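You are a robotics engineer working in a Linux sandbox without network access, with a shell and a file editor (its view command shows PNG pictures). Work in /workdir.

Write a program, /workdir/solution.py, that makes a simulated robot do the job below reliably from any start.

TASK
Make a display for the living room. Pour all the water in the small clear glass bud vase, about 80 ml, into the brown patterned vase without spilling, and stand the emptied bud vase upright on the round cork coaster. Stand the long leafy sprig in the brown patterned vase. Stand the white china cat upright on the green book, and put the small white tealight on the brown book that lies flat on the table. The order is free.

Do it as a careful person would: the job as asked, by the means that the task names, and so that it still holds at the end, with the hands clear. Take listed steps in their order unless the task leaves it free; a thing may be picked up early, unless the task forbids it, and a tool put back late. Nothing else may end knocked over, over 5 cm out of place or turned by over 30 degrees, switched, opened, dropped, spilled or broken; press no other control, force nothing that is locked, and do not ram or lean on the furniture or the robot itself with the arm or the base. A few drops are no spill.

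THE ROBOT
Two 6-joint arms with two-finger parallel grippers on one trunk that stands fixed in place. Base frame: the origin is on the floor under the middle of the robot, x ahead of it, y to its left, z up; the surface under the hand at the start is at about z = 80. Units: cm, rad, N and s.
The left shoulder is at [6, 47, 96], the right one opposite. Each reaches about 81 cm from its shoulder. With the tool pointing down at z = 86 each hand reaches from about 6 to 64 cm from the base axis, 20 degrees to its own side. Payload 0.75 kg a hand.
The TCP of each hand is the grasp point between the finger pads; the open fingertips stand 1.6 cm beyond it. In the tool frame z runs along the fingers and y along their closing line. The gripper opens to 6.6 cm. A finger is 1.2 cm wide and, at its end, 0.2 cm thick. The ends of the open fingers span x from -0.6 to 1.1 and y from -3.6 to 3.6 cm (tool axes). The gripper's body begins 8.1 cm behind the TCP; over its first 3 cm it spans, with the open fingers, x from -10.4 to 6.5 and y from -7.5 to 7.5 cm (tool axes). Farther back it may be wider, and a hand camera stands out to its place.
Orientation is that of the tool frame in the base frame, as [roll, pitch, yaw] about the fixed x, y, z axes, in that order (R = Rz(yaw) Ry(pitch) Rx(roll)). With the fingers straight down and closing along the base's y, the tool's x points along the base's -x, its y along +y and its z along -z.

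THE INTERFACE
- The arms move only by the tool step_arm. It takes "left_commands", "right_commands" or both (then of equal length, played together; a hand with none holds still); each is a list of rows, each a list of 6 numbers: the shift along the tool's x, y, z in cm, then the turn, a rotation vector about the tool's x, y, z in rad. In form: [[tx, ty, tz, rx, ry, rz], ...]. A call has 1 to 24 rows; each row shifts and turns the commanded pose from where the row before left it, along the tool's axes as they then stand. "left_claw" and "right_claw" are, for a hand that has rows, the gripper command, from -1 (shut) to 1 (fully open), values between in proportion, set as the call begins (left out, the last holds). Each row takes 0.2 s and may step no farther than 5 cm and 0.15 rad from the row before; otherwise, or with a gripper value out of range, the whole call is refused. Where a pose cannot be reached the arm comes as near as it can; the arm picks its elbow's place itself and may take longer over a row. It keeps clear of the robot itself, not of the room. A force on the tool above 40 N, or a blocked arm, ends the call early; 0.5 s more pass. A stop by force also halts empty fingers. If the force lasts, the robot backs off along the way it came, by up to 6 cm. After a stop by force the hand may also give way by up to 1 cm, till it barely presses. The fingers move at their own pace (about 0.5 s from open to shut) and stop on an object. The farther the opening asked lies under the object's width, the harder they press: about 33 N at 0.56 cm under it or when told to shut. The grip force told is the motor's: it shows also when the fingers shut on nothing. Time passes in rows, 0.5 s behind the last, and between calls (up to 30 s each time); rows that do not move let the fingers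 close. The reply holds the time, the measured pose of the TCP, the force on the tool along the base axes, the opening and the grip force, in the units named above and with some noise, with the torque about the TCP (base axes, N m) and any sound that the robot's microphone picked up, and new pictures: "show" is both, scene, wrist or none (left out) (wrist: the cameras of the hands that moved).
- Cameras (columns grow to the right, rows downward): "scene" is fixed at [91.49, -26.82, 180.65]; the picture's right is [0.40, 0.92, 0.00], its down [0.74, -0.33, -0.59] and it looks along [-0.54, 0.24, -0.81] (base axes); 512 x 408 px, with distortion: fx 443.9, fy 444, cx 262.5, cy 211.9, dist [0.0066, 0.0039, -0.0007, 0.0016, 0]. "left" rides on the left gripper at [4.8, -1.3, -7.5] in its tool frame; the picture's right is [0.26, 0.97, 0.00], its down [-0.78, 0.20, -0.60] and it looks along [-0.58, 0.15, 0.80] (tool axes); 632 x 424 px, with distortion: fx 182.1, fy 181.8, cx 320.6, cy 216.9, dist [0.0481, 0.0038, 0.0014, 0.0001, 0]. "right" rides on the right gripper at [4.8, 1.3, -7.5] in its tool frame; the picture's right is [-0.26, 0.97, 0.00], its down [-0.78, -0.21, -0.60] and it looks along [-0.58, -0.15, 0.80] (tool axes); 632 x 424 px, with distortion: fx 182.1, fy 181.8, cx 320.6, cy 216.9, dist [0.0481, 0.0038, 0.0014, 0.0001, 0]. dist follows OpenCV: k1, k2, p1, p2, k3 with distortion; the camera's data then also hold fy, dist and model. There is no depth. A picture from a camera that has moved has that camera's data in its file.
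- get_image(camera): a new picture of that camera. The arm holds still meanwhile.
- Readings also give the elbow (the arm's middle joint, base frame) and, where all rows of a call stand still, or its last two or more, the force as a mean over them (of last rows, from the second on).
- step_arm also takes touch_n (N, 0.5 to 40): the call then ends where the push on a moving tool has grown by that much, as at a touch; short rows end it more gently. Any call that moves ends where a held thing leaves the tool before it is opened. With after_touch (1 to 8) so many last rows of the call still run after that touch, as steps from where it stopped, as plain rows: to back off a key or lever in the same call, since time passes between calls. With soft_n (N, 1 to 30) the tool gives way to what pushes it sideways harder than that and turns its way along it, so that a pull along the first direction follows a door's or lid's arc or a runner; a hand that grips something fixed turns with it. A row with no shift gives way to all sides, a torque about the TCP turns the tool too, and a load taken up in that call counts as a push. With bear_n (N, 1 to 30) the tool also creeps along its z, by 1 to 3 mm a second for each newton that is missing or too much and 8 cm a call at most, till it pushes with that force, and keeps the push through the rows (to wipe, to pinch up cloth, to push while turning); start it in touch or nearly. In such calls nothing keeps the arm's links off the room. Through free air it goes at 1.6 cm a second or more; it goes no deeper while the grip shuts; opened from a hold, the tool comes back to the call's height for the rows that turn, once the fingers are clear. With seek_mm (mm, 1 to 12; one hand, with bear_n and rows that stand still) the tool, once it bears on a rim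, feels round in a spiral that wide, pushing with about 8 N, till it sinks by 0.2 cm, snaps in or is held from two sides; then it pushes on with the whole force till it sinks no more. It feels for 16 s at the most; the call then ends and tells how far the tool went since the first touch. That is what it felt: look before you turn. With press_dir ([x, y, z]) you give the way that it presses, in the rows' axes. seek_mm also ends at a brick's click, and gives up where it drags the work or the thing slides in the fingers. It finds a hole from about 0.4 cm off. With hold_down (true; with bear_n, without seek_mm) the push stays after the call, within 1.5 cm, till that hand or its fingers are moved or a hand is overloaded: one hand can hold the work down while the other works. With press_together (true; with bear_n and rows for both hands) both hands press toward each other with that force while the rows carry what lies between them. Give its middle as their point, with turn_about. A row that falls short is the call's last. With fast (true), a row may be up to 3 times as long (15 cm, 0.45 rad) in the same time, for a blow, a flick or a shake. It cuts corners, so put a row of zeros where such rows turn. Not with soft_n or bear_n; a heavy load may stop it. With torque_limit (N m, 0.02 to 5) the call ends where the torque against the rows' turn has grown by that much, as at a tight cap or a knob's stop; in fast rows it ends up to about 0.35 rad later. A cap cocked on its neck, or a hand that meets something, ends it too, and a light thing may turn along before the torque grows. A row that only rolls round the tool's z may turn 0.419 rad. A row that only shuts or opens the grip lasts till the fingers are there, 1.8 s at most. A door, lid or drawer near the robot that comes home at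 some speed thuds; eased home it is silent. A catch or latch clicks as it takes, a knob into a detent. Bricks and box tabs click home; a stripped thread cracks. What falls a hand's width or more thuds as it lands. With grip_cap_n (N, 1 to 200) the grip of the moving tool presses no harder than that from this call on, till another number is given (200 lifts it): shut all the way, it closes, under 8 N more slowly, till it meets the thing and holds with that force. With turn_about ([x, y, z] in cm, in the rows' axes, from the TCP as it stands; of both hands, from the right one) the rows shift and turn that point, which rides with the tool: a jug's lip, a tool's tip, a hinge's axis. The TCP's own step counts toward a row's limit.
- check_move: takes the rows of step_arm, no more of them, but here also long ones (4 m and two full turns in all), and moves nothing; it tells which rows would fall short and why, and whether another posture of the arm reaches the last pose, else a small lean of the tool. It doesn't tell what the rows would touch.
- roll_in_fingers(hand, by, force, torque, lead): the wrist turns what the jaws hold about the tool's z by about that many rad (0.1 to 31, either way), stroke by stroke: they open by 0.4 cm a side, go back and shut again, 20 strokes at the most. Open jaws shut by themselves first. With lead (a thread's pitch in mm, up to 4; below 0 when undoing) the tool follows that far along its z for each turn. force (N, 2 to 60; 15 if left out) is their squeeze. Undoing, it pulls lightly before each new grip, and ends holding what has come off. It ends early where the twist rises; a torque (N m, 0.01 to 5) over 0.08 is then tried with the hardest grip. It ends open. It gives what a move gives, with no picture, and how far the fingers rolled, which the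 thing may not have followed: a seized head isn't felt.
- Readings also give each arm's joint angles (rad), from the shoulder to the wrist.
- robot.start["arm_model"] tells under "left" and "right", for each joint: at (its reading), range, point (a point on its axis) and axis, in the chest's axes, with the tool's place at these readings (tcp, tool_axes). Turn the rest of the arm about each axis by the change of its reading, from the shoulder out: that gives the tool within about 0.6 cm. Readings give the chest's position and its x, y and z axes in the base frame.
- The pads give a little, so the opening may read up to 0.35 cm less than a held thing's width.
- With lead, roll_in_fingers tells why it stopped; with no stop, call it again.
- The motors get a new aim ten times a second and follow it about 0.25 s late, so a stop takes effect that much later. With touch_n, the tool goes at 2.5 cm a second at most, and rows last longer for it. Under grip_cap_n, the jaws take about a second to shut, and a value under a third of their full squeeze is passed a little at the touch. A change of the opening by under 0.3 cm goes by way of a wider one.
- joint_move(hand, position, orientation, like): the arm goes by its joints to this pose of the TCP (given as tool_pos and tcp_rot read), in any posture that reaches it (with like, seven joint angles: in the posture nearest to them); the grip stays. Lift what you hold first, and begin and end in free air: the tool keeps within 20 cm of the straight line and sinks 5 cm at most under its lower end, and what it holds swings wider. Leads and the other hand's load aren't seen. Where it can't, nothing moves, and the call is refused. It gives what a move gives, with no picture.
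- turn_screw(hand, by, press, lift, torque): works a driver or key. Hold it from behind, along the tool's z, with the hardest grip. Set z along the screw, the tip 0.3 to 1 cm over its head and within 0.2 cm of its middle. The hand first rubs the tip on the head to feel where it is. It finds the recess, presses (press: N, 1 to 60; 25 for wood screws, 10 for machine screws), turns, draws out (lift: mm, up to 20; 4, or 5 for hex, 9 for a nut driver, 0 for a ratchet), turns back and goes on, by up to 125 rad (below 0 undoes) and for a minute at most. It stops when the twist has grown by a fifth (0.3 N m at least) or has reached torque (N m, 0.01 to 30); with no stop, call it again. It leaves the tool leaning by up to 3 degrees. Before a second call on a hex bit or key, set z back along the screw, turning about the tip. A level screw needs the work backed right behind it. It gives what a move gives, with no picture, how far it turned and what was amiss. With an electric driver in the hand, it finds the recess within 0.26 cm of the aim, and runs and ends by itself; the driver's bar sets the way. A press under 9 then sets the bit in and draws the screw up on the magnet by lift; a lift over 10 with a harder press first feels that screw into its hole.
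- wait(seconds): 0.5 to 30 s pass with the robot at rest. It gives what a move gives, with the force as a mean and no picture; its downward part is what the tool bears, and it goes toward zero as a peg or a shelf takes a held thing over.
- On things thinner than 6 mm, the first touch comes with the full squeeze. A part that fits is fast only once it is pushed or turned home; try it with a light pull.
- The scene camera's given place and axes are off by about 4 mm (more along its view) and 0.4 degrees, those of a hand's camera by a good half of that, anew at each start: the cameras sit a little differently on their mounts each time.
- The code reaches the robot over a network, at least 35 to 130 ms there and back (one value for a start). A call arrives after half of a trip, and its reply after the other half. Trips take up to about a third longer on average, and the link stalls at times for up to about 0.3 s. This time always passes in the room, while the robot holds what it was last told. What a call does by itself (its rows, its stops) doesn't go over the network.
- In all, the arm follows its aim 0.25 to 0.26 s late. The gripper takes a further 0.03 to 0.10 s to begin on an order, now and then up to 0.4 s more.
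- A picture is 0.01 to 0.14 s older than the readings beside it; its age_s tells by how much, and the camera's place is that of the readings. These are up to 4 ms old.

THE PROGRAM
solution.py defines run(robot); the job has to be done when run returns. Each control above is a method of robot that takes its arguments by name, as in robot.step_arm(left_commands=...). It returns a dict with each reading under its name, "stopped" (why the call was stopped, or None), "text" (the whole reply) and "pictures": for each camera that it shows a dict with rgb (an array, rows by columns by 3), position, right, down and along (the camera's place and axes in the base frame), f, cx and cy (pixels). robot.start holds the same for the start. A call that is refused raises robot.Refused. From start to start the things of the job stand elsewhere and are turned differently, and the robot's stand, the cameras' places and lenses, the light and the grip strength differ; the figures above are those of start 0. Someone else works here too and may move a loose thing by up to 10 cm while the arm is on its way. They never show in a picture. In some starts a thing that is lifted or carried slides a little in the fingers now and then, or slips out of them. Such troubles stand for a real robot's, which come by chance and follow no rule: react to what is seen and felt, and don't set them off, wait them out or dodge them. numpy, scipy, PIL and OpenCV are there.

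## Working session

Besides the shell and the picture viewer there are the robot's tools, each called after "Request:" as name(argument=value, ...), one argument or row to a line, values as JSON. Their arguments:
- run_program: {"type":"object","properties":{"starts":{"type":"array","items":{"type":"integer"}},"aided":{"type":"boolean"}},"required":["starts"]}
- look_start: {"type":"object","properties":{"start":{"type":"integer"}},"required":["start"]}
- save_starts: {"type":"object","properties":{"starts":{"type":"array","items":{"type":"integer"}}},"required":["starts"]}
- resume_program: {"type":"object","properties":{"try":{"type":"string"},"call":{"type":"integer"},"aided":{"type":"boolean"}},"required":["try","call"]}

Start 0 reads:
t: 0.0
left_tool_pos: [30.06, 46.99, 119.35]
left_tcp_rot: [3.14, -0.009, -3.14]
left_contact_force: [0.0, -0.1, -0.8]
left_torque: [-0.04, -0.02, -0.04]
left_opening: 6.6
left_grip_force: 0.0
left_joint angles: [0.002, -0.29, 0.0, 1.417, -0.002, 2.023, 0.002]
left_elbow: [3.13, 47.24, 126.42]
right_tool_pos: [26.19, -12.53, 119.64]
right_tcp_rot: [-3.136, -0.004, -3.139]
right_contact_force: [-0.6, -0.9, -1.9]
right_torque: [0.02, -0.05, 0.02]
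right_opening: 6.59
right_grip_force: 0.0
right_joint angles: [1.04, 0.337, 0.0, 0.62, 0.0, 2.192, 1.038]
right_elbow: [13.94, -33.66, 122.23]
chest position: [-0.01, 0.0, 95.99]
chest axes: [[1.0, -0.0002, 0.0], [0.0002, 1.0, 0.0], [0.0, 0.0, 1.0]]
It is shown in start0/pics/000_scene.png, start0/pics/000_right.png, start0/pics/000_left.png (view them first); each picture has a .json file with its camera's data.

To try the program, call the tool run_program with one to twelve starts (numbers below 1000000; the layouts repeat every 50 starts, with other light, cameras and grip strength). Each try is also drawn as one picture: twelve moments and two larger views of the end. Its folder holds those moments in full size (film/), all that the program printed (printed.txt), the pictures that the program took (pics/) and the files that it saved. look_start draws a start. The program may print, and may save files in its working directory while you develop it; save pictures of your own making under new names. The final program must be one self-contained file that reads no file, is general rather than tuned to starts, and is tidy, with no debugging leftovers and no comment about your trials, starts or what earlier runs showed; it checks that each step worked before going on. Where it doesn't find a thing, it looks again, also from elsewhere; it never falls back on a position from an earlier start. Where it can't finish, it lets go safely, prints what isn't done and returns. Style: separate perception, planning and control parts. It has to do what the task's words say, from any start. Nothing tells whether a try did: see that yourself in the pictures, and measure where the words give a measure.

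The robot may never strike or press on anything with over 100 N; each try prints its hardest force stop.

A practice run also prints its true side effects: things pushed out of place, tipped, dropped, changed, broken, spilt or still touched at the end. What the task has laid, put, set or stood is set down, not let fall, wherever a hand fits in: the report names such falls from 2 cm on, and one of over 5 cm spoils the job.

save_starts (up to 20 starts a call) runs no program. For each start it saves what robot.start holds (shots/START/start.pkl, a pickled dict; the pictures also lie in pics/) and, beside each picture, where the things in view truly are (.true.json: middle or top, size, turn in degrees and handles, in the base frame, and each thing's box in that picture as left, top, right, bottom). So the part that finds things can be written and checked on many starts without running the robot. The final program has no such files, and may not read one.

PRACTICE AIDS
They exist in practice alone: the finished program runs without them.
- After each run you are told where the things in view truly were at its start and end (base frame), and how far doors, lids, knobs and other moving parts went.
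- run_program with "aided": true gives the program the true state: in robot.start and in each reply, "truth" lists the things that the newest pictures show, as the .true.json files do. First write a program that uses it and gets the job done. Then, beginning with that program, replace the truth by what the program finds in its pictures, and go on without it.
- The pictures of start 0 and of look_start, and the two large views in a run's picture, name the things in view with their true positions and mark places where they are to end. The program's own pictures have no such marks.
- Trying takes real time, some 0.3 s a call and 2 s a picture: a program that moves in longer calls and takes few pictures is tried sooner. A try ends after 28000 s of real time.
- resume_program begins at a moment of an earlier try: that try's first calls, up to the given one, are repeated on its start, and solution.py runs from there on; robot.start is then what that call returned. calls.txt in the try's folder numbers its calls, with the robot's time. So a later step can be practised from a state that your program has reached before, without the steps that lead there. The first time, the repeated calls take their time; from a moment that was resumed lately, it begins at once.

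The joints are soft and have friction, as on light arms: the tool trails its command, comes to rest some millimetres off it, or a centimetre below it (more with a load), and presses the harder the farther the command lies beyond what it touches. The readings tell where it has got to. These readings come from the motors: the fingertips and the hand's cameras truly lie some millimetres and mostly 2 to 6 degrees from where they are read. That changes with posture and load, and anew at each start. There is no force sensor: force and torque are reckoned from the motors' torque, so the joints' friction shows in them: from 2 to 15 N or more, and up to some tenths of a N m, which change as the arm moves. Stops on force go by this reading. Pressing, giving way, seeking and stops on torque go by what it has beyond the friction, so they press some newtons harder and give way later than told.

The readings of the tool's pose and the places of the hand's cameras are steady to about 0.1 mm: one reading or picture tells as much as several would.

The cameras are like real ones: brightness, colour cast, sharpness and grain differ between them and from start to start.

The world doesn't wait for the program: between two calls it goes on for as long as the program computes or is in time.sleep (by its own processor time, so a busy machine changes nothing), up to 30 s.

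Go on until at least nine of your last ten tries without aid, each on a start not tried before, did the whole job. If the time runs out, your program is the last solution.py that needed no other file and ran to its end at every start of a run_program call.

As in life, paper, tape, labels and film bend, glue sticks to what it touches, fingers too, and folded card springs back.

```bash
cd /workdir; ls -laR . | head -50; nproc; free -g; python3 -c "import sys, numpy, scipy, cv2, PIL; print(sys.version, numpy.__version__, scipy.__version__, cv2.__version__, PIL.__version__)"; pip list 2>/dev/null
```

```text
.:
total 16
drwxr-xr-x  4 agent agent 4096 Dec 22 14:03 .
drwxr-xr-x 22 root  root  4096 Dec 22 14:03 ..
drwxr-xr-x  2 agent agent 4096 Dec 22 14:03 pics
drwxr-xr-x  3 agent agent 4096 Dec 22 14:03 start0

./pics:
total 8
drwxr-xr-x 2 agent agent 4096 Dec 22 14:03 .
drwxr-xr-x 4 agent agent 4096 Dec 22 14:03 ..

./start0:
total 12
drwxr-xr-x 3 agent agent 4096 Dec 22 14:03 .
drwxr-xr-x 4 agent agent 4096 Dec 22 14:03 ..
drwxr-xr-x 2 agent agent 4096 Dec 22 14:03 pics

./start0/pics:
total 952
drwxr-xr-x 2 agent agent   4096 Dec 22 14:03 .
drwxr-xr-x 3 agent agent   4096 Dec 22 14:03 ..
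-rw-r--r-- 1 agent agent    270 Jan  1  1970 000_left.json
-rw-r--r-- 1 agent agent 329167 Jan  1  1970 000_left.png
-rw-r--r-- 1 agent agent    276 Jan  1  1970 000_right.json
-rw-r--r-- 1 agent agent 316702 Jan  1  1970 000_right.png
-rw-r--r-- 1 agent agent    271 Jan  1  1970 000_scene.json
-rw-r--r-- 1 agent agent 299357 Jan  1  1970 000_scene.png
2
               total        used        free      shared  buff/cache   available
Mem:               3           0           3           0           0           3
Swap:              0           0           0
3.13.15 (main, Aug  5 2026, 12:25:43) [GCC 15.3.0] 2.3.5 1.16.1 4.12.0 12.3.0
```

View /workdir/start0/pics/000_scene.png

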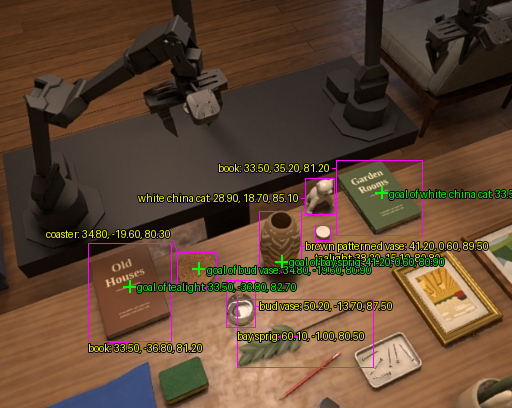

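View /workdir/start0/pics/000_right.png

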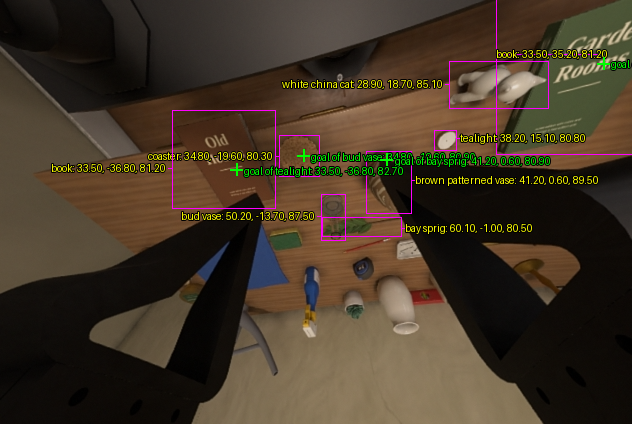

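View /workdir/start0/pics/000_left.png

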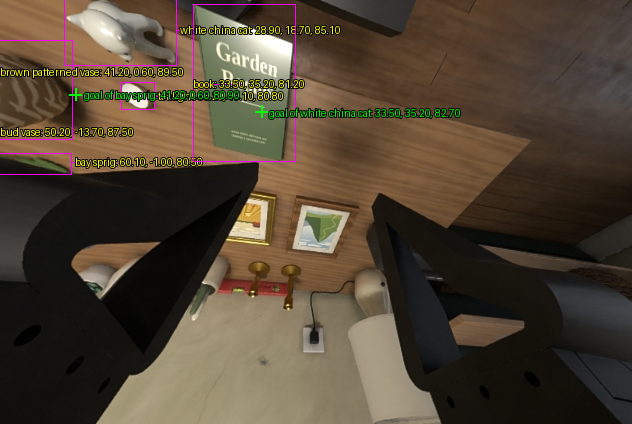

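Request:
save_starts(
  starts=[0,1,2,3,4,5,6,7,8,9,10,11,12,13,14,15,16,17,18,19],
)

```text
shots/0: start.pkl, pics/000_scene.true.json, pics/000_right.true.json, pics/000_left.true.json
shots/1: start.pkl, pics/000_scene.true.json, pics/000_right.true.json, pics/000_left.true.json
shots/2: start.pkl, pics/000_scene.true.json, pics/000_right.true.json, pics/000_left.true.json
shots/3: start.pkl, pics/000_scene.true.json, pics/000_right.true.json, pics/000_left.true.json
shots/4: start.pkl, pics/000_scene.true.json, pics/000_right.true.json, pics/000_left.true.json
shots/5: start.pkl, pics/000_scene.true.json, pics/000_right.true.json, pics/000_left.true.json
shots/6: start.pkl, pics/000_scene.true.json, pics/000_right.true.json, pics/000_left.true.json
shots/7: start.pkl, pics/000_scene.true.json, pics/000_right.true.json, pics/000_left.true.json
shots/8: start.pkl, pics/000_scene.true.json, pics/000_right.true.json, pics/000_left.true.json
shots/9: start.pkl, pics/000_scene.true.json, pics/000_right.true.json, pics/000_left.true.json
shots/10: start.pkl, pics/000_scene.true.json, pics/000_right.true.json, pics/000_left.true.json
shots/11: start.pkl, pics/000_scene.true.json, pics/000_right.true.json, pics/000_left.true.json
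shots/12: start.pkl, pics/000_scene.true.json, pics/000_right.true.json, pics/000_left.true.json
shots/13: start.pkl, pics/000_scene.true.json, pics/000_right.true.json, pics/000_left.true.json
shots/14: start.pkl, pics/000_scene.true.json, pics/000_right.true.json, pics/000_left.true.json
shots/15: start.pkl, pics/000_scene.true.json, pics/000_right.true.json, pics/000_left.true.json
shots/16: start.pkl, pics/000_scene.true.json, pics/000_right.true.json, pics/000_left.true.json
shots/17: start.pkl, pics/000_scene.true.json, pics/000_right.true.json, pics/000_left.true.json
shots/18: start.pkl, pics/000_scene.true.json, pics/000_right.true.json, pics/000_left.true.json
shots/19: start.pkl, pics/000_scene.true.json, pics/000_right.true.json, pics/000_left.true.json
```

```bash
cd /workdir; cat start0/pics/*.json; ls -R shots | head -40
```

```text
{"position": [25.4, 45.76, 126.87], "right": [-0.2559, 0.9666, 0.0048], "down": [0.7814, 0.204, 0.5897], "along": [0.569, 0.1547, -0.8076], "f": 182.1, "cx": 320.6, "cy": 216.9, "fy": 181.8, "dist": [0.0481, 0.0038, 0.0014, 0.0001, 0], "model": "radial", "age_s": 0.101}{"position": [21.49, -11.22, 127.11], "right": [0.2555, 0.9668, -0.0062], "down": [0.7789, -0.2021, 0.5937], "along": [0.5727, -0.1565, -0.8047], "f": 182.1, "cx": 320.6, "cy": 216.9, "fy": 181.8, "dist": [0.0481, 0.0038, 0.0014, 0.0001, 0], "model": "radial", "age_s": 0.115}{"position": [91.49, -26.82, 180.65], "right": [0.4027, 0.9153, 0.0], "down": [0.7398, -0.3255, -0.5889], "along": [-0.539, 0.2372, -0.8082], "f": 443.9, "cx": 262.5, "cy": 211.9, "fy": 444.0, "dist": [0.0066, 0.0039, -0.0007, 0.0016, 0], "model": "radial", "age_s": 0.1}shots:
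0
1
10
11
12
13
14
15
16
17
18
19
2
3
4
5
6
7
8
9

shots/0:
pics
start.pkl

shots/0/pics:
000_left.json
000_left.png
000_left.true.json
000_right.json
000_right.png
000_right.true.json
000_scene.json
000_scene.png
000_scene.true.json

shots/1:
pics
start.pkl
```

```bash
cd /workdir; cat shots/0/pics/000_scene.true.json; echo; python3 -c "
import pickle, numpy as np
d=pickle.load(open('shots/0/start.pkl','rb'))
def show(k,v,ind=0):
    if isinstance(v,dict):
        print(' '*ind+str(k)+':')
        for a,b in v.items(): show(a,b,ind+2)
    elif isinstance(v,np.ndarray): print(' '*ind+str(k),v.shape,v.dtype)
    else: print(' '*ind+str(k),repr(v))
show('s',d)
"
```

```text
{"time_s": 0.0, "things": [{"name": "bud vase", "centre": [50.2, -13.7, 87.5], "size": [6.9, 6.9, 15.0], "yaw": -172.0, "tilt": 0, "foot_top_z": [80.0, 95.0], "box": [226, 280, 255, 327]}, {"name": "brown patterned vase", "centre": [41.2, 0.6, 89.5], "size": [9.9, 9.6, 19.0], "yaw": 103.0, "tilt": 0, "foot_top_z": [80.0, 99.0], "box": [259, 211, 301, 272]}, {"name": "coaster", "centre": [34.8, -19.6, 80.3], "size": [10.0, 10.0, 0.6], "yaw": -23.0, "tilt": 0, "foot_top_z": [80.0, 80.6], "box": [177, 252, 216, 288]}, {"name": "bay sprig", "centre": [60.1, -1.0, 80.5], "size": [7.1, 1.2, 36.0], "yaw": 0.0, "tilt": 90, "foot_top_z": [79.6, 81.3], "box": [237, 299, 373, 367]}, {"name": "white china cat", "centre": [28.9, 18.7, 85.1], "size": [8.2, 5.1, 10.3], "yaw": 89.0, "tilt": 0, "foot_top_z": [80.0, 90.3], "box": [305, 178, 334, 214]}, {"name": "book", "centre": [33.5, 35.2, 81.2], "size": [2.4, 15.0, 21.0], "yaw": -180.0, "tilt": 90, "foot_top_z": [80.0, 82.4], "box": [336, 160, 422, 235]}, {"name": "tealight", "centre": [38.2, 15.1, 80.8], "size": [3.8, 3.8, 1.7], "yaw": -89.0, "tilt": 0, "foot_top_z":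 [80.0, 81.7], "box": [315, 225, 330, 240]}, {"name": "book", "centre": [33.5, -36.8, 81.2], "size": [2.4, 15.0, 21.0], "yaw": -180.0, "tilt": 90, "foot_top_z": [80.0, 82.4], "box": [88, 243, 171, 341]}]}
s:
  stopped None
  text 't: 0.0\nleft_tool_pos: [30.06, 46.99, 119.35]\nleft_tcp_rot: [3.14, -0.009, -3.14]\nleft_contact_force: [0.0, -0.1, -0.8]\nleft_torque: [-0.04, -0.02, -0.04]\nleft_opening: 6.6\nleft_grip_force: 0.0\nleft_joint angles: [0.002, -0.29, 0.0, 1.417, -0.002, 2.023, 0.002]\nleft_elbow: [3.13, 47.24, 126.42]\nright_tool_pos: [26.19, -12.53, 119.64]\nright_tcp_rot: [-3.136, -0.004, -3.139]\nright_contact_force: [-0.6, -0.9, -1.9]\nright_torque: [0.02, -0.05, 0.02]\nright_opening: 6.59\nright_grip_force: 0.0\nright_joint angles: [1.04, 0.337, 0.0, 0.62, 0.0, 2.192, 1.038]\nright_elbow: [13.94, -33.66, 122.23]\nchest position: [-0.01, 0.0, 95.99]\nchest axes: [[1.0, -0.0002, 0.0], [0.0002, 1.0, 0.0], [0.0, 0.0, 1.0]]'
  t 0.0
  left_tool_pos [30.06, 46.99, 119.35]
  left_tcp_rot [3.14, -0.009, -3.14]
  left_contact_force [0.0, -0.1, -0.8]
  left_torque [-0.04, -0.02, -0.04]
  left_opening 6.6
  left_grip_force 0.0
  left_joint angles [0.002, -0.29, 0.0, 1.417, -0.002, 2.023, 0.002]
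  left_elbow [3.13, 47.24, 126.42]
  right_tool_pos [26.19, -12.53, 119.64]
  right_tcp_rot [-3.136, -0.004, -3.139]
  right_contact_force [-0.6, -0.9, -1.9]
  right_torque [0.02, -0.05, 0.02]
  right_opening 6.59
  right_grip_force 0.0
  right_joint angles [1.04, 0.337, 0.0, 0.62, 0.0, 2.192, 1.038]
  right_elbow [13.94, -33.66, 122.23]
  chest position [-0.01, 0.0, 95.99]
  chest axes [[1.0, -0.0002, 0.0], [0.0002, 1.0, 0.0], [0.0, 0.0, 1.0]]
  pictures:
    scene:
      position (3,) float64
      right (3,) float64
      down (3,) float64
      along (3,) float64
      f 443.9
      cx 262.5
      cy 211.9
      fy 444.0
      dist (5,) float64
      model 'radial'
      age_s 0.1
      rgb (408, 512, 3) uint8
    right:
      position (3,) float64
      right (3,) float64
      down (3,) float64
      along (3,) float64
      f 182.1
      cx 320.6
      cy 216.9
      fy 181.8
      dist (5,) float64
      model 'radial'
      age_s 0.115
      rgb (424, 632, 3) uint8
    left:
      position (3,) float64
      right (3,) float64
      down (3,) float64
      along (3,) float64
      f 182.1
      cx 320.6
      cy 216.9
      fy 181.8
      dist (5,) float64
      model 'radial'
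      age_s 0.101
      rgb (424, 632, 3) uint8
  arm_model:
    left:
      at [0.00175, -0.29007, 0.0, 1.41791, -0.00157, 2.02249, 0.0014]
      range [[-3.05433, 3.05433], [-1.81514, 1.22173], [0.0, 0.0], [0.03491, 3.10669], [-3.05433, 3.05433], [-1.8326, 2.19911], [-3.05433, 3.05433]]
      point [[6.0, 47.0, -4.81], [6.0, 47.0, 0.0], [6.0, 47.0, 0.0], [3.12, 47.01, 30.45], [21.19, 46.97, 39.02], [30.23, 46.96, 43.31], [30.14, 46.97, 32.84]]
      axis [[0.0, 0.0, -1.0], [0.0018, 1.0, 0.0], [0.0, 0.0, 0.0], [0.0018, 1.0, 0.0], [-0.9035, 0.0016, -0.4287], [0.0011, 1.0, 0.0014], [0.0087, -0.0014, 1.0]]
      slides [False, False, False, False, False, False, False]
      tcp [30.06, 46.99, 23.34]
      tool_axes [[-1.0, -0.0011, 0.0079], [-0.0011, 1.0, 0.0014], [-0.0079, 0.0014, -1.0]]
    right:
      at [1.04091, 0.33772, 0.0, 0.61977, 0.0007, 2.19144, 1.03917]
      range [[-3.05433, 3.05433], [-1.81514, 1.22173], [0.0, 0.0], [0.03491, 3.10669], [-3.05433, 3.05433], [-1.8326, 2.19911], [-3.05433, 3.05433]]
      point [[6.0, -47.0, -4.8], [6.0, -47.0, 0.0], [6.0, -47.0, 0.0], [13.86, -33.58, 26.33], [22.13, -19.46, 37.84], [26.26, -12.41, 43.6], [26.22, -12.47, 33.13]]
      axis [[0.0, 0.0, 1.0], [-0.8628, 0.5055, 0.0], [0.0, 0.0, 0.0], [-0.8628, 0.5055, 0.0], [0.4133, 0.7056, 0.5756], [-0.8631, 0.5051, 0.0006], [-0.0042, -0.006, -1.0]]
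      slides [False, False, False, False, False, False, False]
      tcp [26.19, -12.53, 23.63]
      tool_axes [[-1.0, -0.0014, 0.0034], [-0.0014, 1.0, -0.006], [-0.0034, -0.006, -1.0]]
```

```bash
cd /workdir; mkdir -p view; python3 -c "
import cv2, numpy as np
for b in range(0,20,4):
    ims=[cv2.resize(cv2.imread(f'shots/{i}/pics/000_scene.png'),None,fx=1.6,fy=1.6,interpolation=cv2.INTER_CUBIC) for i in range(b,b+4)]
    cv2.imwrite(f'view/s{b}.png',np.vstack([np.hstack(ims[:2]),np.hstack(ims[2:])]))
"
```

```text
(no output)
```

View /workdir/view/s0.png

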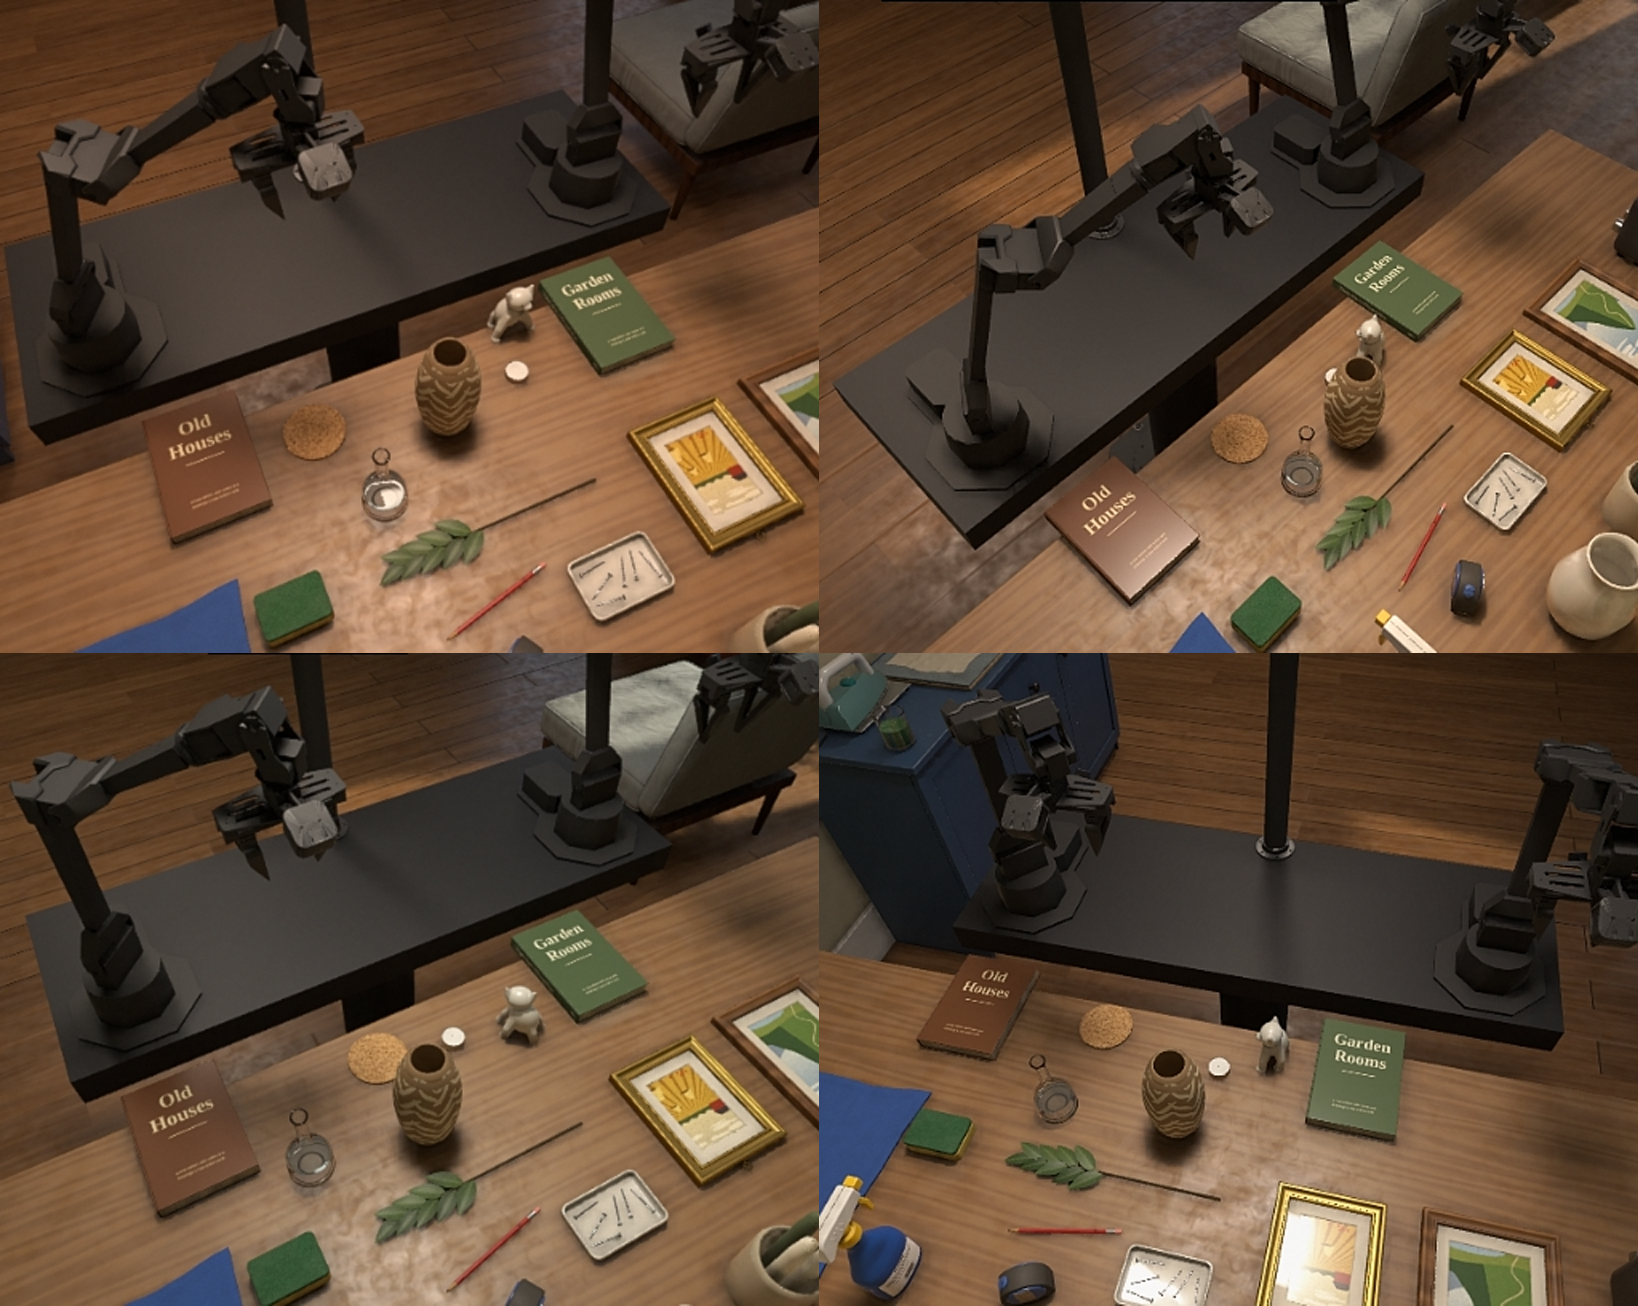

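View /workdir/view/s4.png

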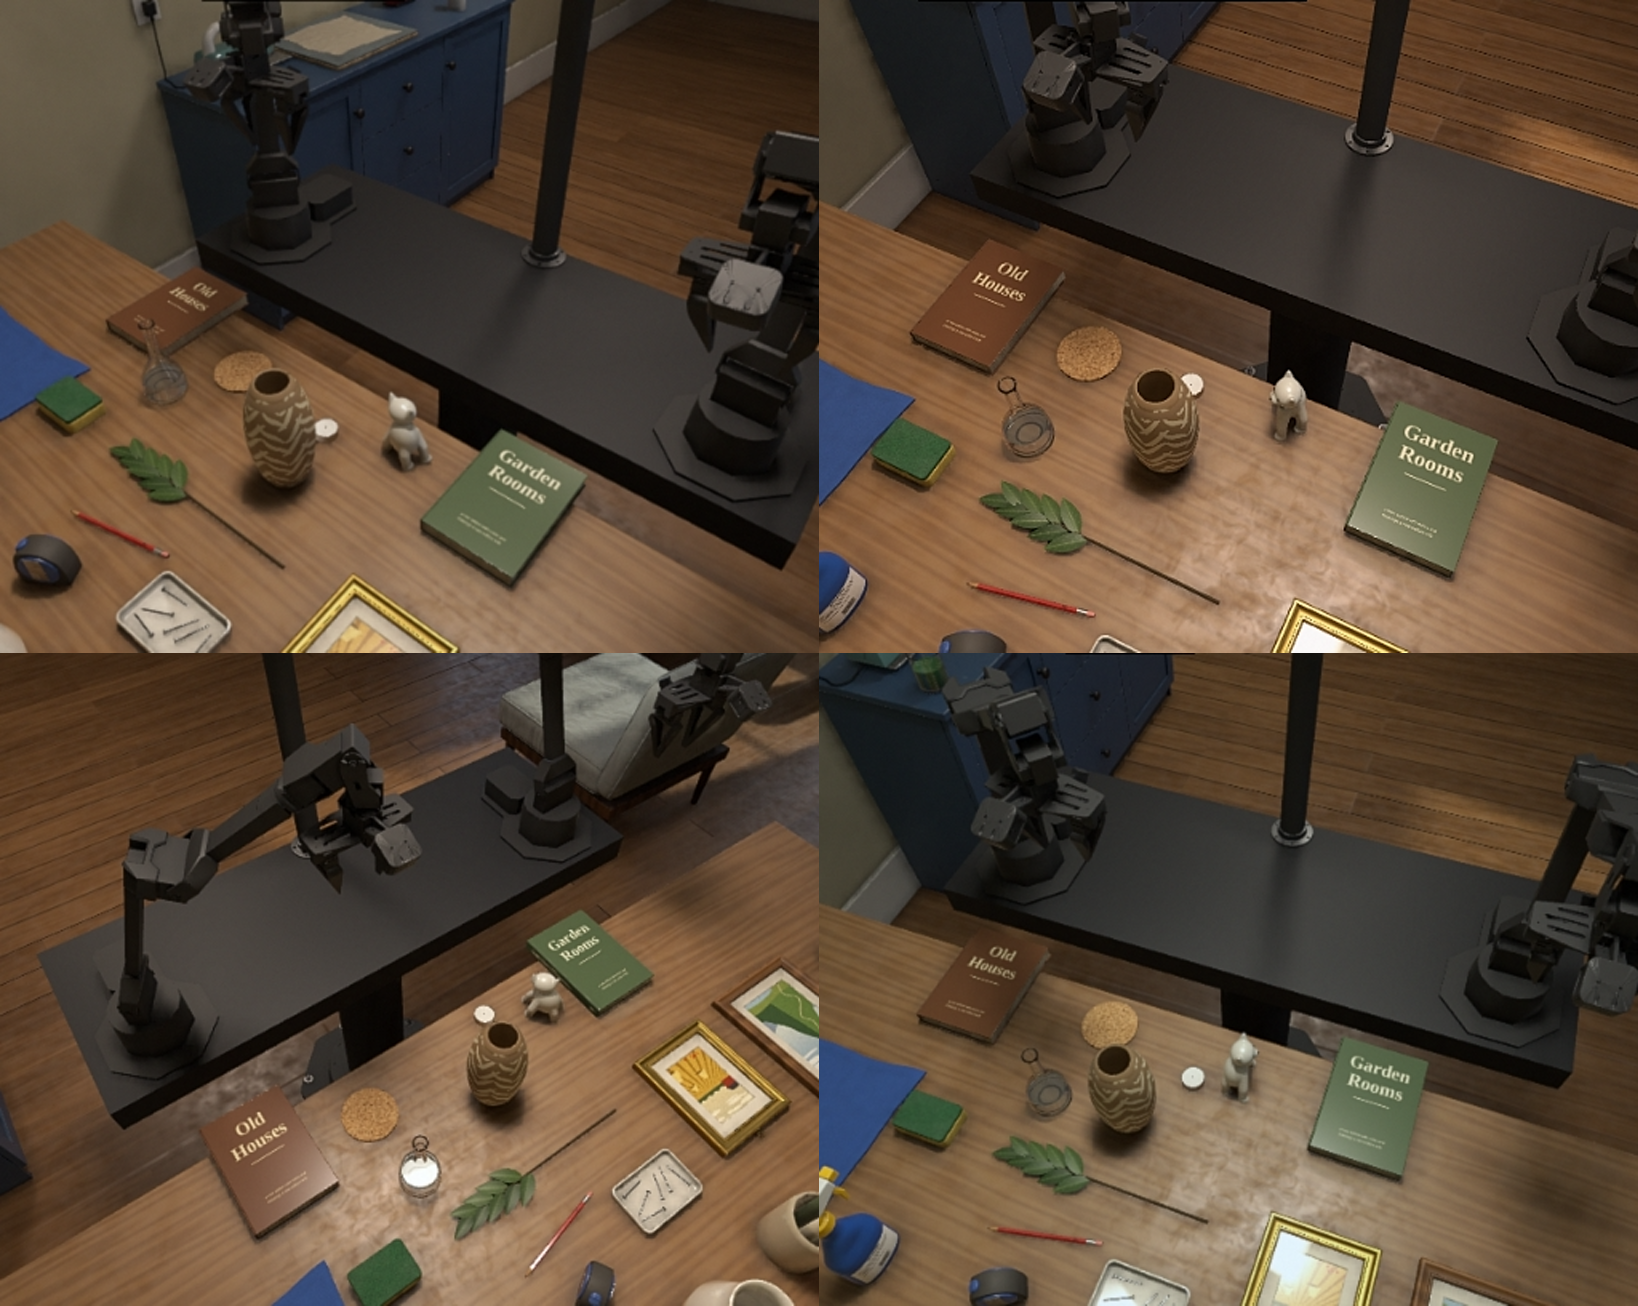

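```bash
cd /workdir; python3 -c "
import json,pickle
for i in range(20):
    d=json.load(open(f'shots/{i}/pics/000_scene.true.json'))
    s=pickle.load(open(f'shots/{i}/start.pkl','rb'))
    print('---',i,s['pictures']['scene']['position'],s['pictures']['scene']['f'],s['left_tool_pos'],s['right_tool_pos'],s['chest position'])
    for t in d['things']:
        print('  ',t['name'][:12].ljust(12),t['centre'],t['size'],t['yaw'],t['tilt'])
" | head -120
```

```text
--- 0 [ 91.49 -26.82 180.65] 443.9 [30.06, 46.99, 119.35] [26.19, -12.53, 119.64] [-0.01, 0.0, 95.99]
   bud vase     [50.2, -13.7, 87.5] [6.9, 6.9, 15.0] -172.0 0
   brown patter [41.2, 0.6, 89.5] [9.9, 9.6, 19.0] 103.0 0
   coaster      [34.8, -19.6, 80.3] [10.0, 10.0, 0.6] -23.0 0
   bay sprig    [60.1, -1.0, 80.5] [7.1, 1.2, 36.0] 0.0 90
   white china  [28.9, 18.7, 85.1] [8.2, 5.1, 10.3] 89.0 0
   book         [33.5, 35.2, 81.2] [2.4, 15.0, 21.0] -180.0 90
   tealight     [38.2, 15.1, 80.8] [3.8, 3.8, 1.7] -89.0 0
   book         [33.5, -36.8, 81.2] [2.4, 15.0, 21.0] -180.0 90
--- 1 [ 90.15 -72.45 206.15] 528.0 [30.09, 47.02, 119.48] [25.96, -13.07, 119.66] [-0.0, -0.0, 96.0]
   bud vase     [48.2, -14.7, 87.5] [6.9, 6.9, 15.0] 65.0 0
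   brown patter [48.0, -2.0, 89.5] [9.9, 9.6, 19.0] -90.0 0
   coaster      [35.0, -16.1, 80.3] [10.0, 10.0, 0.6] -175.0 0
   bay sprig    [60.1, -6.0, 80.5] [7.1, 1.2, 36.0] 0.0 90
   white china  [39.6, 13.8, 85.1] [8.2, 5.1, 10.3] -63.0 0
   book         [33.5, 30.3, 81.2] [2.4, 15.0, 21.0] -180.0 90
   tealight     [38.9, 5.1, 80.8] [3.8, 3.8, 1.7] 168.0 0
   book         [33.5, -41.7, 81.2] [2.4, 15.0, 21.0] -180.0 90
--- 2 [ 96.71 -40.55 178.89] 447.8 [30.09, 47.02, 119.54] [27.98, -21.83, 119.76] [0.02, 0.02, 96.0]
   bud vase     [46.9, -32.4, 87.5] [6.9, 6.9, 15.0] -106.0 0
   brown patter [49.3, -14.3, 89.5] [9.9, 9.6, 19.0] -101.0 0
   coaster      [34.3, -15.3, 80.3] [10.0, 10.0, 0.6] 100.0 0
   bay sprig    [60.1, -11.0, 80.5] [7.1, 1.2, 36.0] 0.0 90
   white china  [40.6, 8.3, 85.1] [8.2, 5.1, 10.3] -130.0 0
   book         [33.5, 25.3, 81.2] [2.4, 15.0, 21.0] -180.0 90
   tealight     [37.2, -2.7, 80.8] [3.8, 3.8, 1.7] -174.0 0
   book         [33.5, -46.7, 81.2] [2.4, 15.0, 21.0] -180.0 90
--- 3 [ 96.85  19.23 183.97] 416.4 [30.12, 46.98, 119.49] [27.69, -22.11, 119.76] [-0.0, -0.02, 95.98]
   bud vase     [50.2, -24.4, 87.5] [6.9, 6.9, 15.0] 139.0 0
   brown patter [48.4, -3.2, 89.5] [9.9, 9.6, 19.0] 38.0 0
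   coaster      [32.5, -22.0, 80.3] [10.0, 10.0, 0.6] -60.0 0
   bay sprig    [60.1, -11.0, 80.5] [7.1, 1.2, 36.0] 0.0 90
   white china  [32.0, 9.9, 85.1] [8.2, 5.1, 10.3] -1.0 0
   book         [33.5, 25.3, 81.2] [2.4, 15.0, 21.0] -180.0 90
   tealight     [37.1, 1.1, 80.8] [3.8, 3.8, 1.7] -101.0 0
   book         [33.5, -46.7, 81.2] [2.4, 15.0, 21.0] -180.0 90
--- 4 [ 92.53  54.17 168.17] 462.3 [30.07, 46.99, 119.63] [26.96, -23.1, 119.75] [0.0, -0.0, 96.0]
   bud vase     [48.1, -32.2, 87.5] [6.9, 6.9, 15.0] -95.0 0
   brown patter [48.0, -4.1, 89.5] [9.9, 9.6, 19.0] -178.0 0
   coaster      [37.0, -25.7, 80.3] [10.0, 10.0, 0.6] -101.0 0
   bay sprig    [60.1, -11.0, 80.5] [7.1, 1.2, 36.0] 0.0 90
   white china  [34.3, 7.5, 85.1] [8.2, 5.1, 10.3] -101.0 0
   book         [33.5, 25.3, 81.2] [2.4, 15.0, 21.0] -180.0 90
   tealight     [38.8, -4.7, 80.8] [3.8, 3.8, 1.7] 142.0 0
   book         [33.5, -46.7, 81.2] [2.4, 15.0, 21.0] -180.0 90
--- 5 [ 91.66  27.43 186.8 ] 508.7 [30.07, 46.98, 119.45] [29.62, -19.46, 119.73] [0.02, 0.02, 96.0]
   bud vase     [55.4, -23.1, 87.5] [6.9, 6.9, 15.0] 35.0 0
   brown patter [49.2, -4.1, 89.5] [9.9, 9.6, 19.0] 57.0 0
   coaster      [39.4, -23.0, 80.3] [10.0, 10.0, 0.6] 167.0 0
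   bay sprig    [65.1, -6.0, 80.5] [7.1, 1.2, 36.0] 0.0 90
   white china  [36.2, 9.0, 85.1] [8.2, 5.1, 10.3] 29.0 0
   book         [38.5, 30.2, 81.2] [2.4, 15.0, 21.0] -180.0 90
   tealight     [38.2, -5.9, 80.8] [3.8, 3.8, 1.7] 43.0 0
   book         [38.5, -41.8, 81.2] [2.4, 15.0, 21.0] -180.0 90
--- 6 [ 84.41 -43.89 184.4 ] 404.8 [30.09, 46.99, 119.34] [26.16, -12.72, 119.62] [-0.0, 0.0, 96.01]
   bud vase     [55.4, -22.9, 87.5] [6.9, 6.9, 15.0] -8.0 0
   brown patter [49.7, -3.4, 89.5] [9.9, 9.6, 19.0] 116.0 0
   coaster      [41.3, -23.7, 80.3] [10.0, 10.0, 0.6] 143.0 0
   bay sprig    [65.1, -6.0, 80.5] [7.1, 1.2, 36.0] 0.0 90
   white china  [41.8, 15.2, 85.1] [8.2, 5.1, 10.3] -138.0 0
   book         [38.5, 30.2, 81.2] [2.4, 15.0, 21.0] -180.0 90
   tealight     [36.8, 5.0, 80.8] [3.8, 3.8, 1.7] -106.0 0
   book         [38.5, -41.8, 81.2] [2.4, 15.0, 21.0] -180.0 90
--- 7 [ 86.72  26.57 186.9 ] 436.4 [30.05, 47.02, 119.55] [30.14, -18.68, 119.68] [0.0, 0.01, 96.01]
   bud vase     [49.7, -19.9, 87.5] [6.9, 6.9, 15.0] -136.0 0
   brown patter [48.0, -6.2, 89.5] [9.9, 9.6, 19.0] -87.0 0
   coaster      [33.6, -16.8, 80.3] [10.0, 10.0, 0.6] -141.0 0
   bay sprig    [60.1, -6.0, 80.5] [7.1, 1.2, 36.0] 0.0 90
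   white china  [36.0, 8.4, 85.1] [8.2, 5.1, 10.3] -171.0 0
   book         [33.5, 30.3, 81.2] [2.4, 15.0, 21.0] -180.0 90
   tealight     [38.7, 1.2, 80.8] [3.8, 3.8, 1.7] -100.0 0
   book         [33.5, -41.7, 81.2] [2.4, 15.0, 21.0] -180.0 90
--- 8 [ 71.14  70.15 161.38] 477.8 [30.03, 47.04, 115.81] [30.06, -47.02, 115.81] [0.0, -0.02, 95.99]
   bud vase     [46.9, -21.2, 87.5] [6.9, 6.9, 15.0] -178.0 0
   brown patter [46.4, 2.6, 89.5] [9.9, 9.6, 19.0] -9.0 0
   coaster      [32.8, -11.1, 80.3] [10.0, 10.0, 0.6] 159.0 0
   bay sprig    [60.1, -1.0, 80.5] [7.1, 1.2, 36.0] 0.0 90
   white china  [49.1, 15.9, 85.1] [8.2, 5.1, 10.3] -45.0 0
   book         [33.5, 35.3, 81.2] [2.4, 15.0, 21.0] -180.0 90
   tealight     [39.7, 14.9, 80.8] [3.8, 3.8, 1.7] -102.0 0
   book         [33.5, -36.7, 81.2] [2.4, 15.0, 21.0] -180.0 90
--- 9 [ 71.97 -55.86 180.79] 411.8 [30.11, 46.95, 119.25] [25.18, -14.46, 119.69] [0.01, 0.0, 95.99]
   bud vase     [49.6, -30.3, 87.5] [6.9, 6.9, 15.0] 173.0 0
   brown patter [47.6, -3.7, 89.5] [9.9, 9.6, 19.0] 8.0 0
   coaster      [35.8, -18.9, 80.3] [10.0, 10.0, 0.6] -119.0 0
   bay sprig    [60.1, -6.0, 80.5] [7.1, 1.2, 36.0] 0.0 90
   white china  [33.5, 14.6, 85.1] [8.2, 5.1, 10.3] -125.0 0
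   book         [33.5, 30.2, 81.2] [2.4, 15.0, 21.0] -180.0 90
   tealight     [29.1, -8.0, 80.8] [3.8, 3.8, 1.7] 168.0 0
   book         [33.5, -41.8, 81.2] [2.4, 15.0, 21.0] -180.0 90
--- 10 [ 66.1   80.52 153.93] 476.2 [30.07, 46.99, 119.37] [30.5, -18.2, 119.73] [0.01, 0.01, 96.0]
   bud vase     [46.4, -28.8, 87.5] [6.9, 6.9, 15.0] 166.0 0
   brown patter [47.9, -8.0, 89.5] [9.9, 9.6, 19.0] -17.0 0
   coaster      [33.5, -25.4, 80.3] [10.0, 10.0, 0.6] -118.0 0
   bay sprig    [60.1, -6.0, 80.5] [7.1, 1.2, 36.0] 0.0 90
   white china  [48.4, 5.6, 85.1] [8.2, 5.1, 10.3] 21.0 0
   book         [33.5, 30.3, 81.2] [2.4, 15.0, 21.0] -180.0 90
   tealight     [28.9, 0.1, 80.8] [3.8, 3.8, 1.7] 12.0 0
   book         [33.5, -41.7, 81.2] [2.4, 15.0, 21.0] -180.0 90
--- 11 [ 88.18  69.   153.39] 486.4 [30.1, 46.97, 119.47] [25.74, -13.43, 119.69] [-0.01, 0.0, 96.01]
   bud vase     [50.5, -16.2, 87.5] [6.9, 6.9, 15.0] -89.0 0
   brown patter [48.6, -0.9, 89.5] [9.9, 9.6, 19.0] 96.0 0
   coaster      [33.7, -17.2, 80.3] [10.0, 10.0, 0.6] -82.0 0
   bay sprig    [60.1, -6.0, 80.5] [7.1, 1.2, 36.0] 0.0 90
   white china  [50.4, 12.5, 85.1] [8.2, 5.1, 10.3] 175.0 0
   book         [33.5, 30.2, 81.2] [2.4, 15.0, 21.0] -180.0 90
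   tealight     [39.0, -4.0, 80.8] [3.8, 3.8, 1.7] 116.0 0
   book         [33.5, -41.8, 81.2] [2.4, 15.0, 21.0] -180.0 90
--- 12 [ 67.87 -68.64 165.16] 409.7 [30.09, 46.97, 119.4] [25.83, -13.25, 119.77] [0.01, -0.02, 96.02]
   bud vase     [46.2, -16.0, 87.5] [6.9, 6.9, 15.0] -120.0 0
   brown patter [42.3, 0.9, 89.5] [9.9, 9.6, 19.0] 79.0 0
   coaster      [32.6, -15.0, 80.3] [10.0, 10.0, 0.6] -56.0 0
   bay sprig    [60.1, -1.0, 80.5] [7.1, 1.2, 36.0] 0.0 90
   white china  [36.3, 15.0, 85.1] [8.2, 5.1, 10.3] 13.0 0
   book         [33.5, 35.3, 81.2] [2.4, 15.0, 21.0] -180.0 90
   tealight     [31.3, 7.2, 80.8] [3.8, 3.8, 1.7] 145.0 0
   book         [33.5, -36.7, 81.2] [2.4, 15.0, 21.0] -180.0 90
--- 13 [ 67.    55.83 181.53] 540.2 [30.13, 46.97, 119.55] [25.68, -13.48, 119.71] [0.0, -0.01, 95.97]
   bud vase     [51.1, -30.0, 87.5] [6.9, 6.9, 15.0] -80.0 0
   brown patter [48.0, -2.0, 89.5] [9.9, 9.6, 19.0] -90.0 0Exception ignored on flushing sys.stdout:
BrokenPipeError: [Errno 32] Broken pipe
```

View /workdir/view/s8.png

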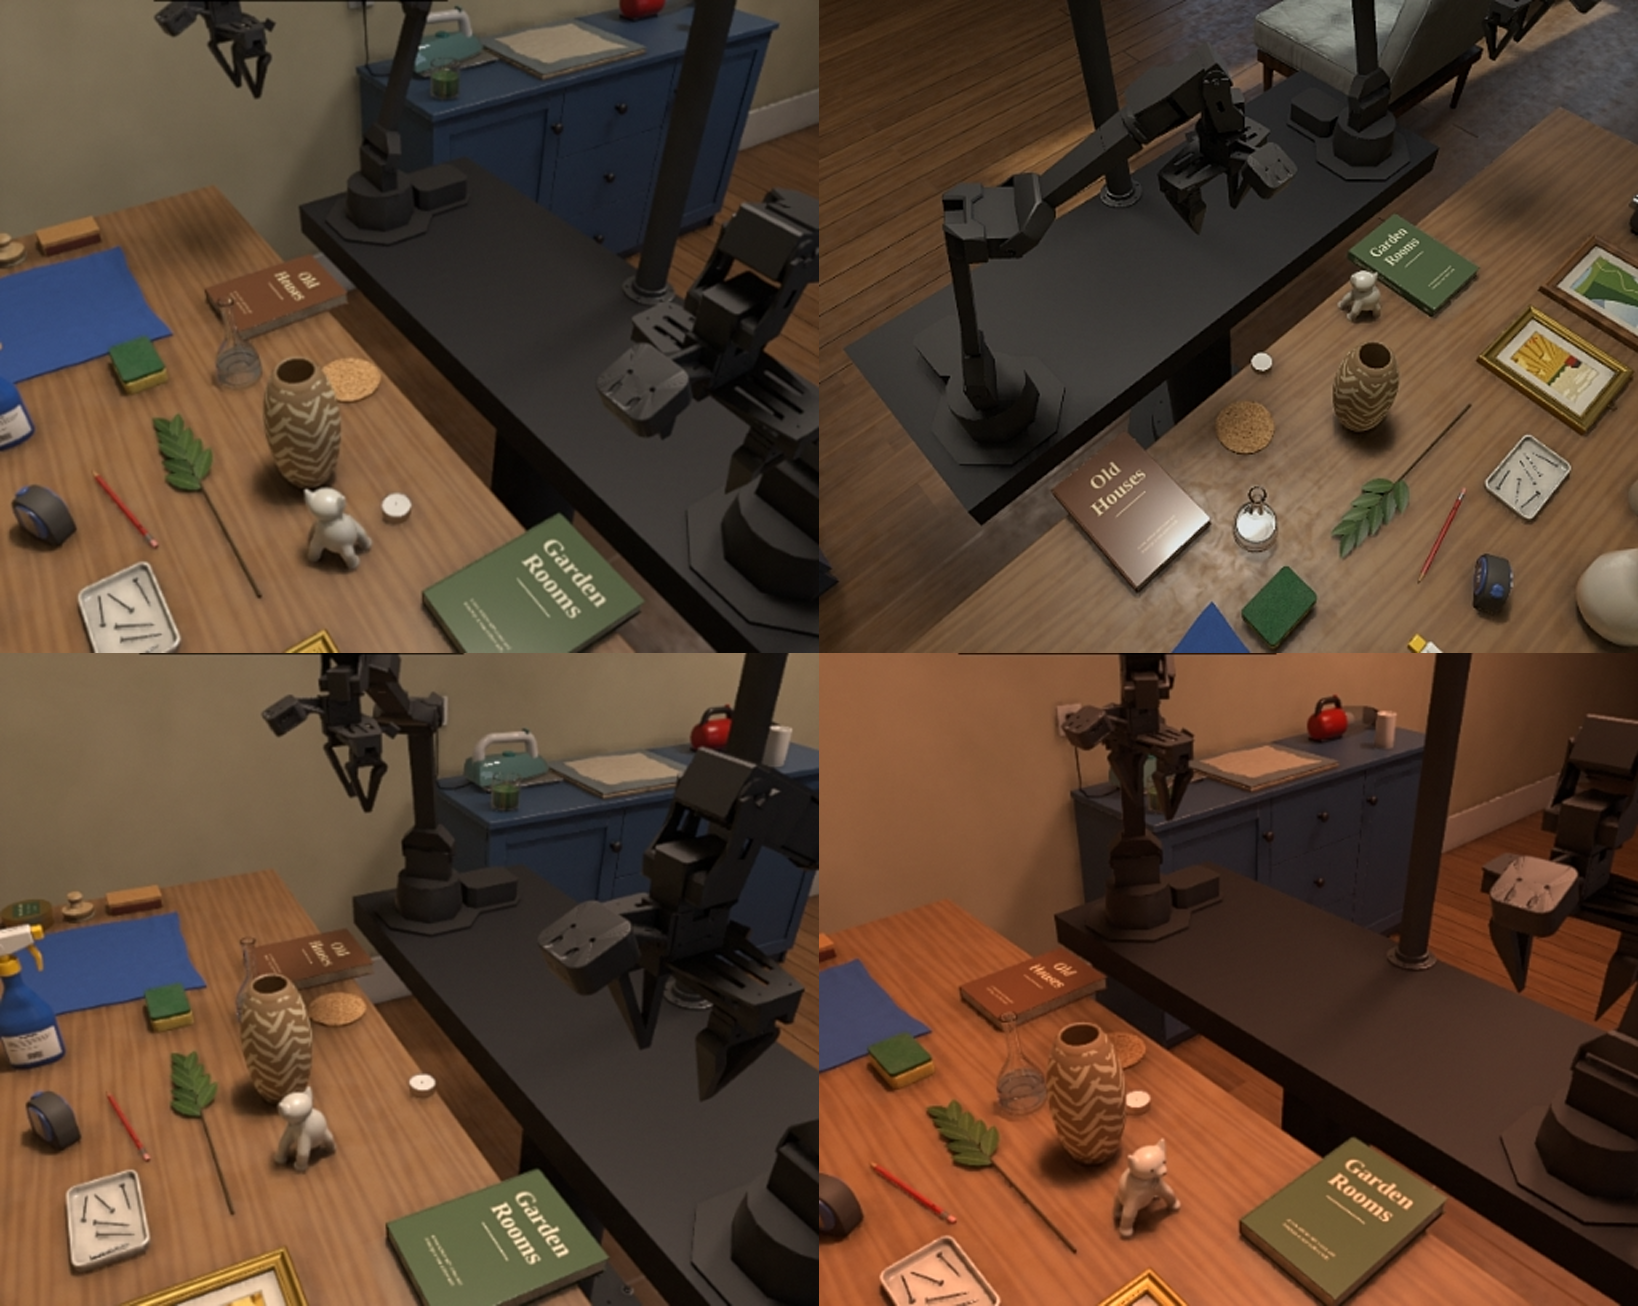

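Request:
save_starts(
  starts=[20,21,22,23,24,25,26,27,28,29,30,31,32,33,34,35,36,37],
)

```text
shots/20: start.pkl, pics/000_scene.true.json, pics/000_right.true.json, pics/000_left.true.json
shots/21: start.pkl, pics/000_scene.true.json, pics/000_right.true.json, pics/000_left.true.json
shots/22: start.pkl, pics/000_scene.true.json, pics/000_right.true.json, pics/000_left.true.json
shots/23: start.pkl, pics/000_scene.true.json, pics/000_right.true.json, pics/000_left.true.json
shots/24: start.pkl, pics/000_scene.true.json, pics/000_right.true.json, pics/000_left.true.json
shots/25: start.pkl, pics/000_scene.true.json, pics/000_right.true.json, pics/000_left.true.json
shots/26: start.pkl, pics/000_scene.true.json, pics/000_right.true.json, pics/000_left.true.json
shots/27: start.pkl, pics/000_scene.true.json, pics/000_right.true.json, pics/000_left.true.json
shots/28: start.pkl, pics/000_scene.true.json, pics/000_right.true.json, pics/000_left.true.json
shots/29: start.pkl, pics/000_scene.true.json, pics/000_right.true.json, pics/000_left.true.json
shots/30: start.pkl, pics/000_scene.true.json, pics/000_right.true.json, pics/000_left.true.json
shots/31: start.pkl, pics/000_scene.true.json, pics/000_right.true.json, pics/000_left.true.json
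shots/32: start.pkl, pics/000_scene.true.json, pics/000_right.true.json, pics/000_left.true.json
shots/33: start.pkl, pics/000_scene.true.json, pics/000_right.true.json, pics/000_left.true.json
shots/34: start.pkl, pics/000_scene.true.json, pics/000_right.true.json, pics/000_left.true.json
shots/35: start.pkl, pics/000_scene.true.json, pics/000_right.true.json, pics/000_left.true.json
shots/36: start.pkl, pics/000_scene.true.json, pics/000_right.true.json, pics/000_left.true.json
shots/37: start.pkl, pics/000_scene.true.json, pics/000_right.true.json, pics/000_left.true.json
```

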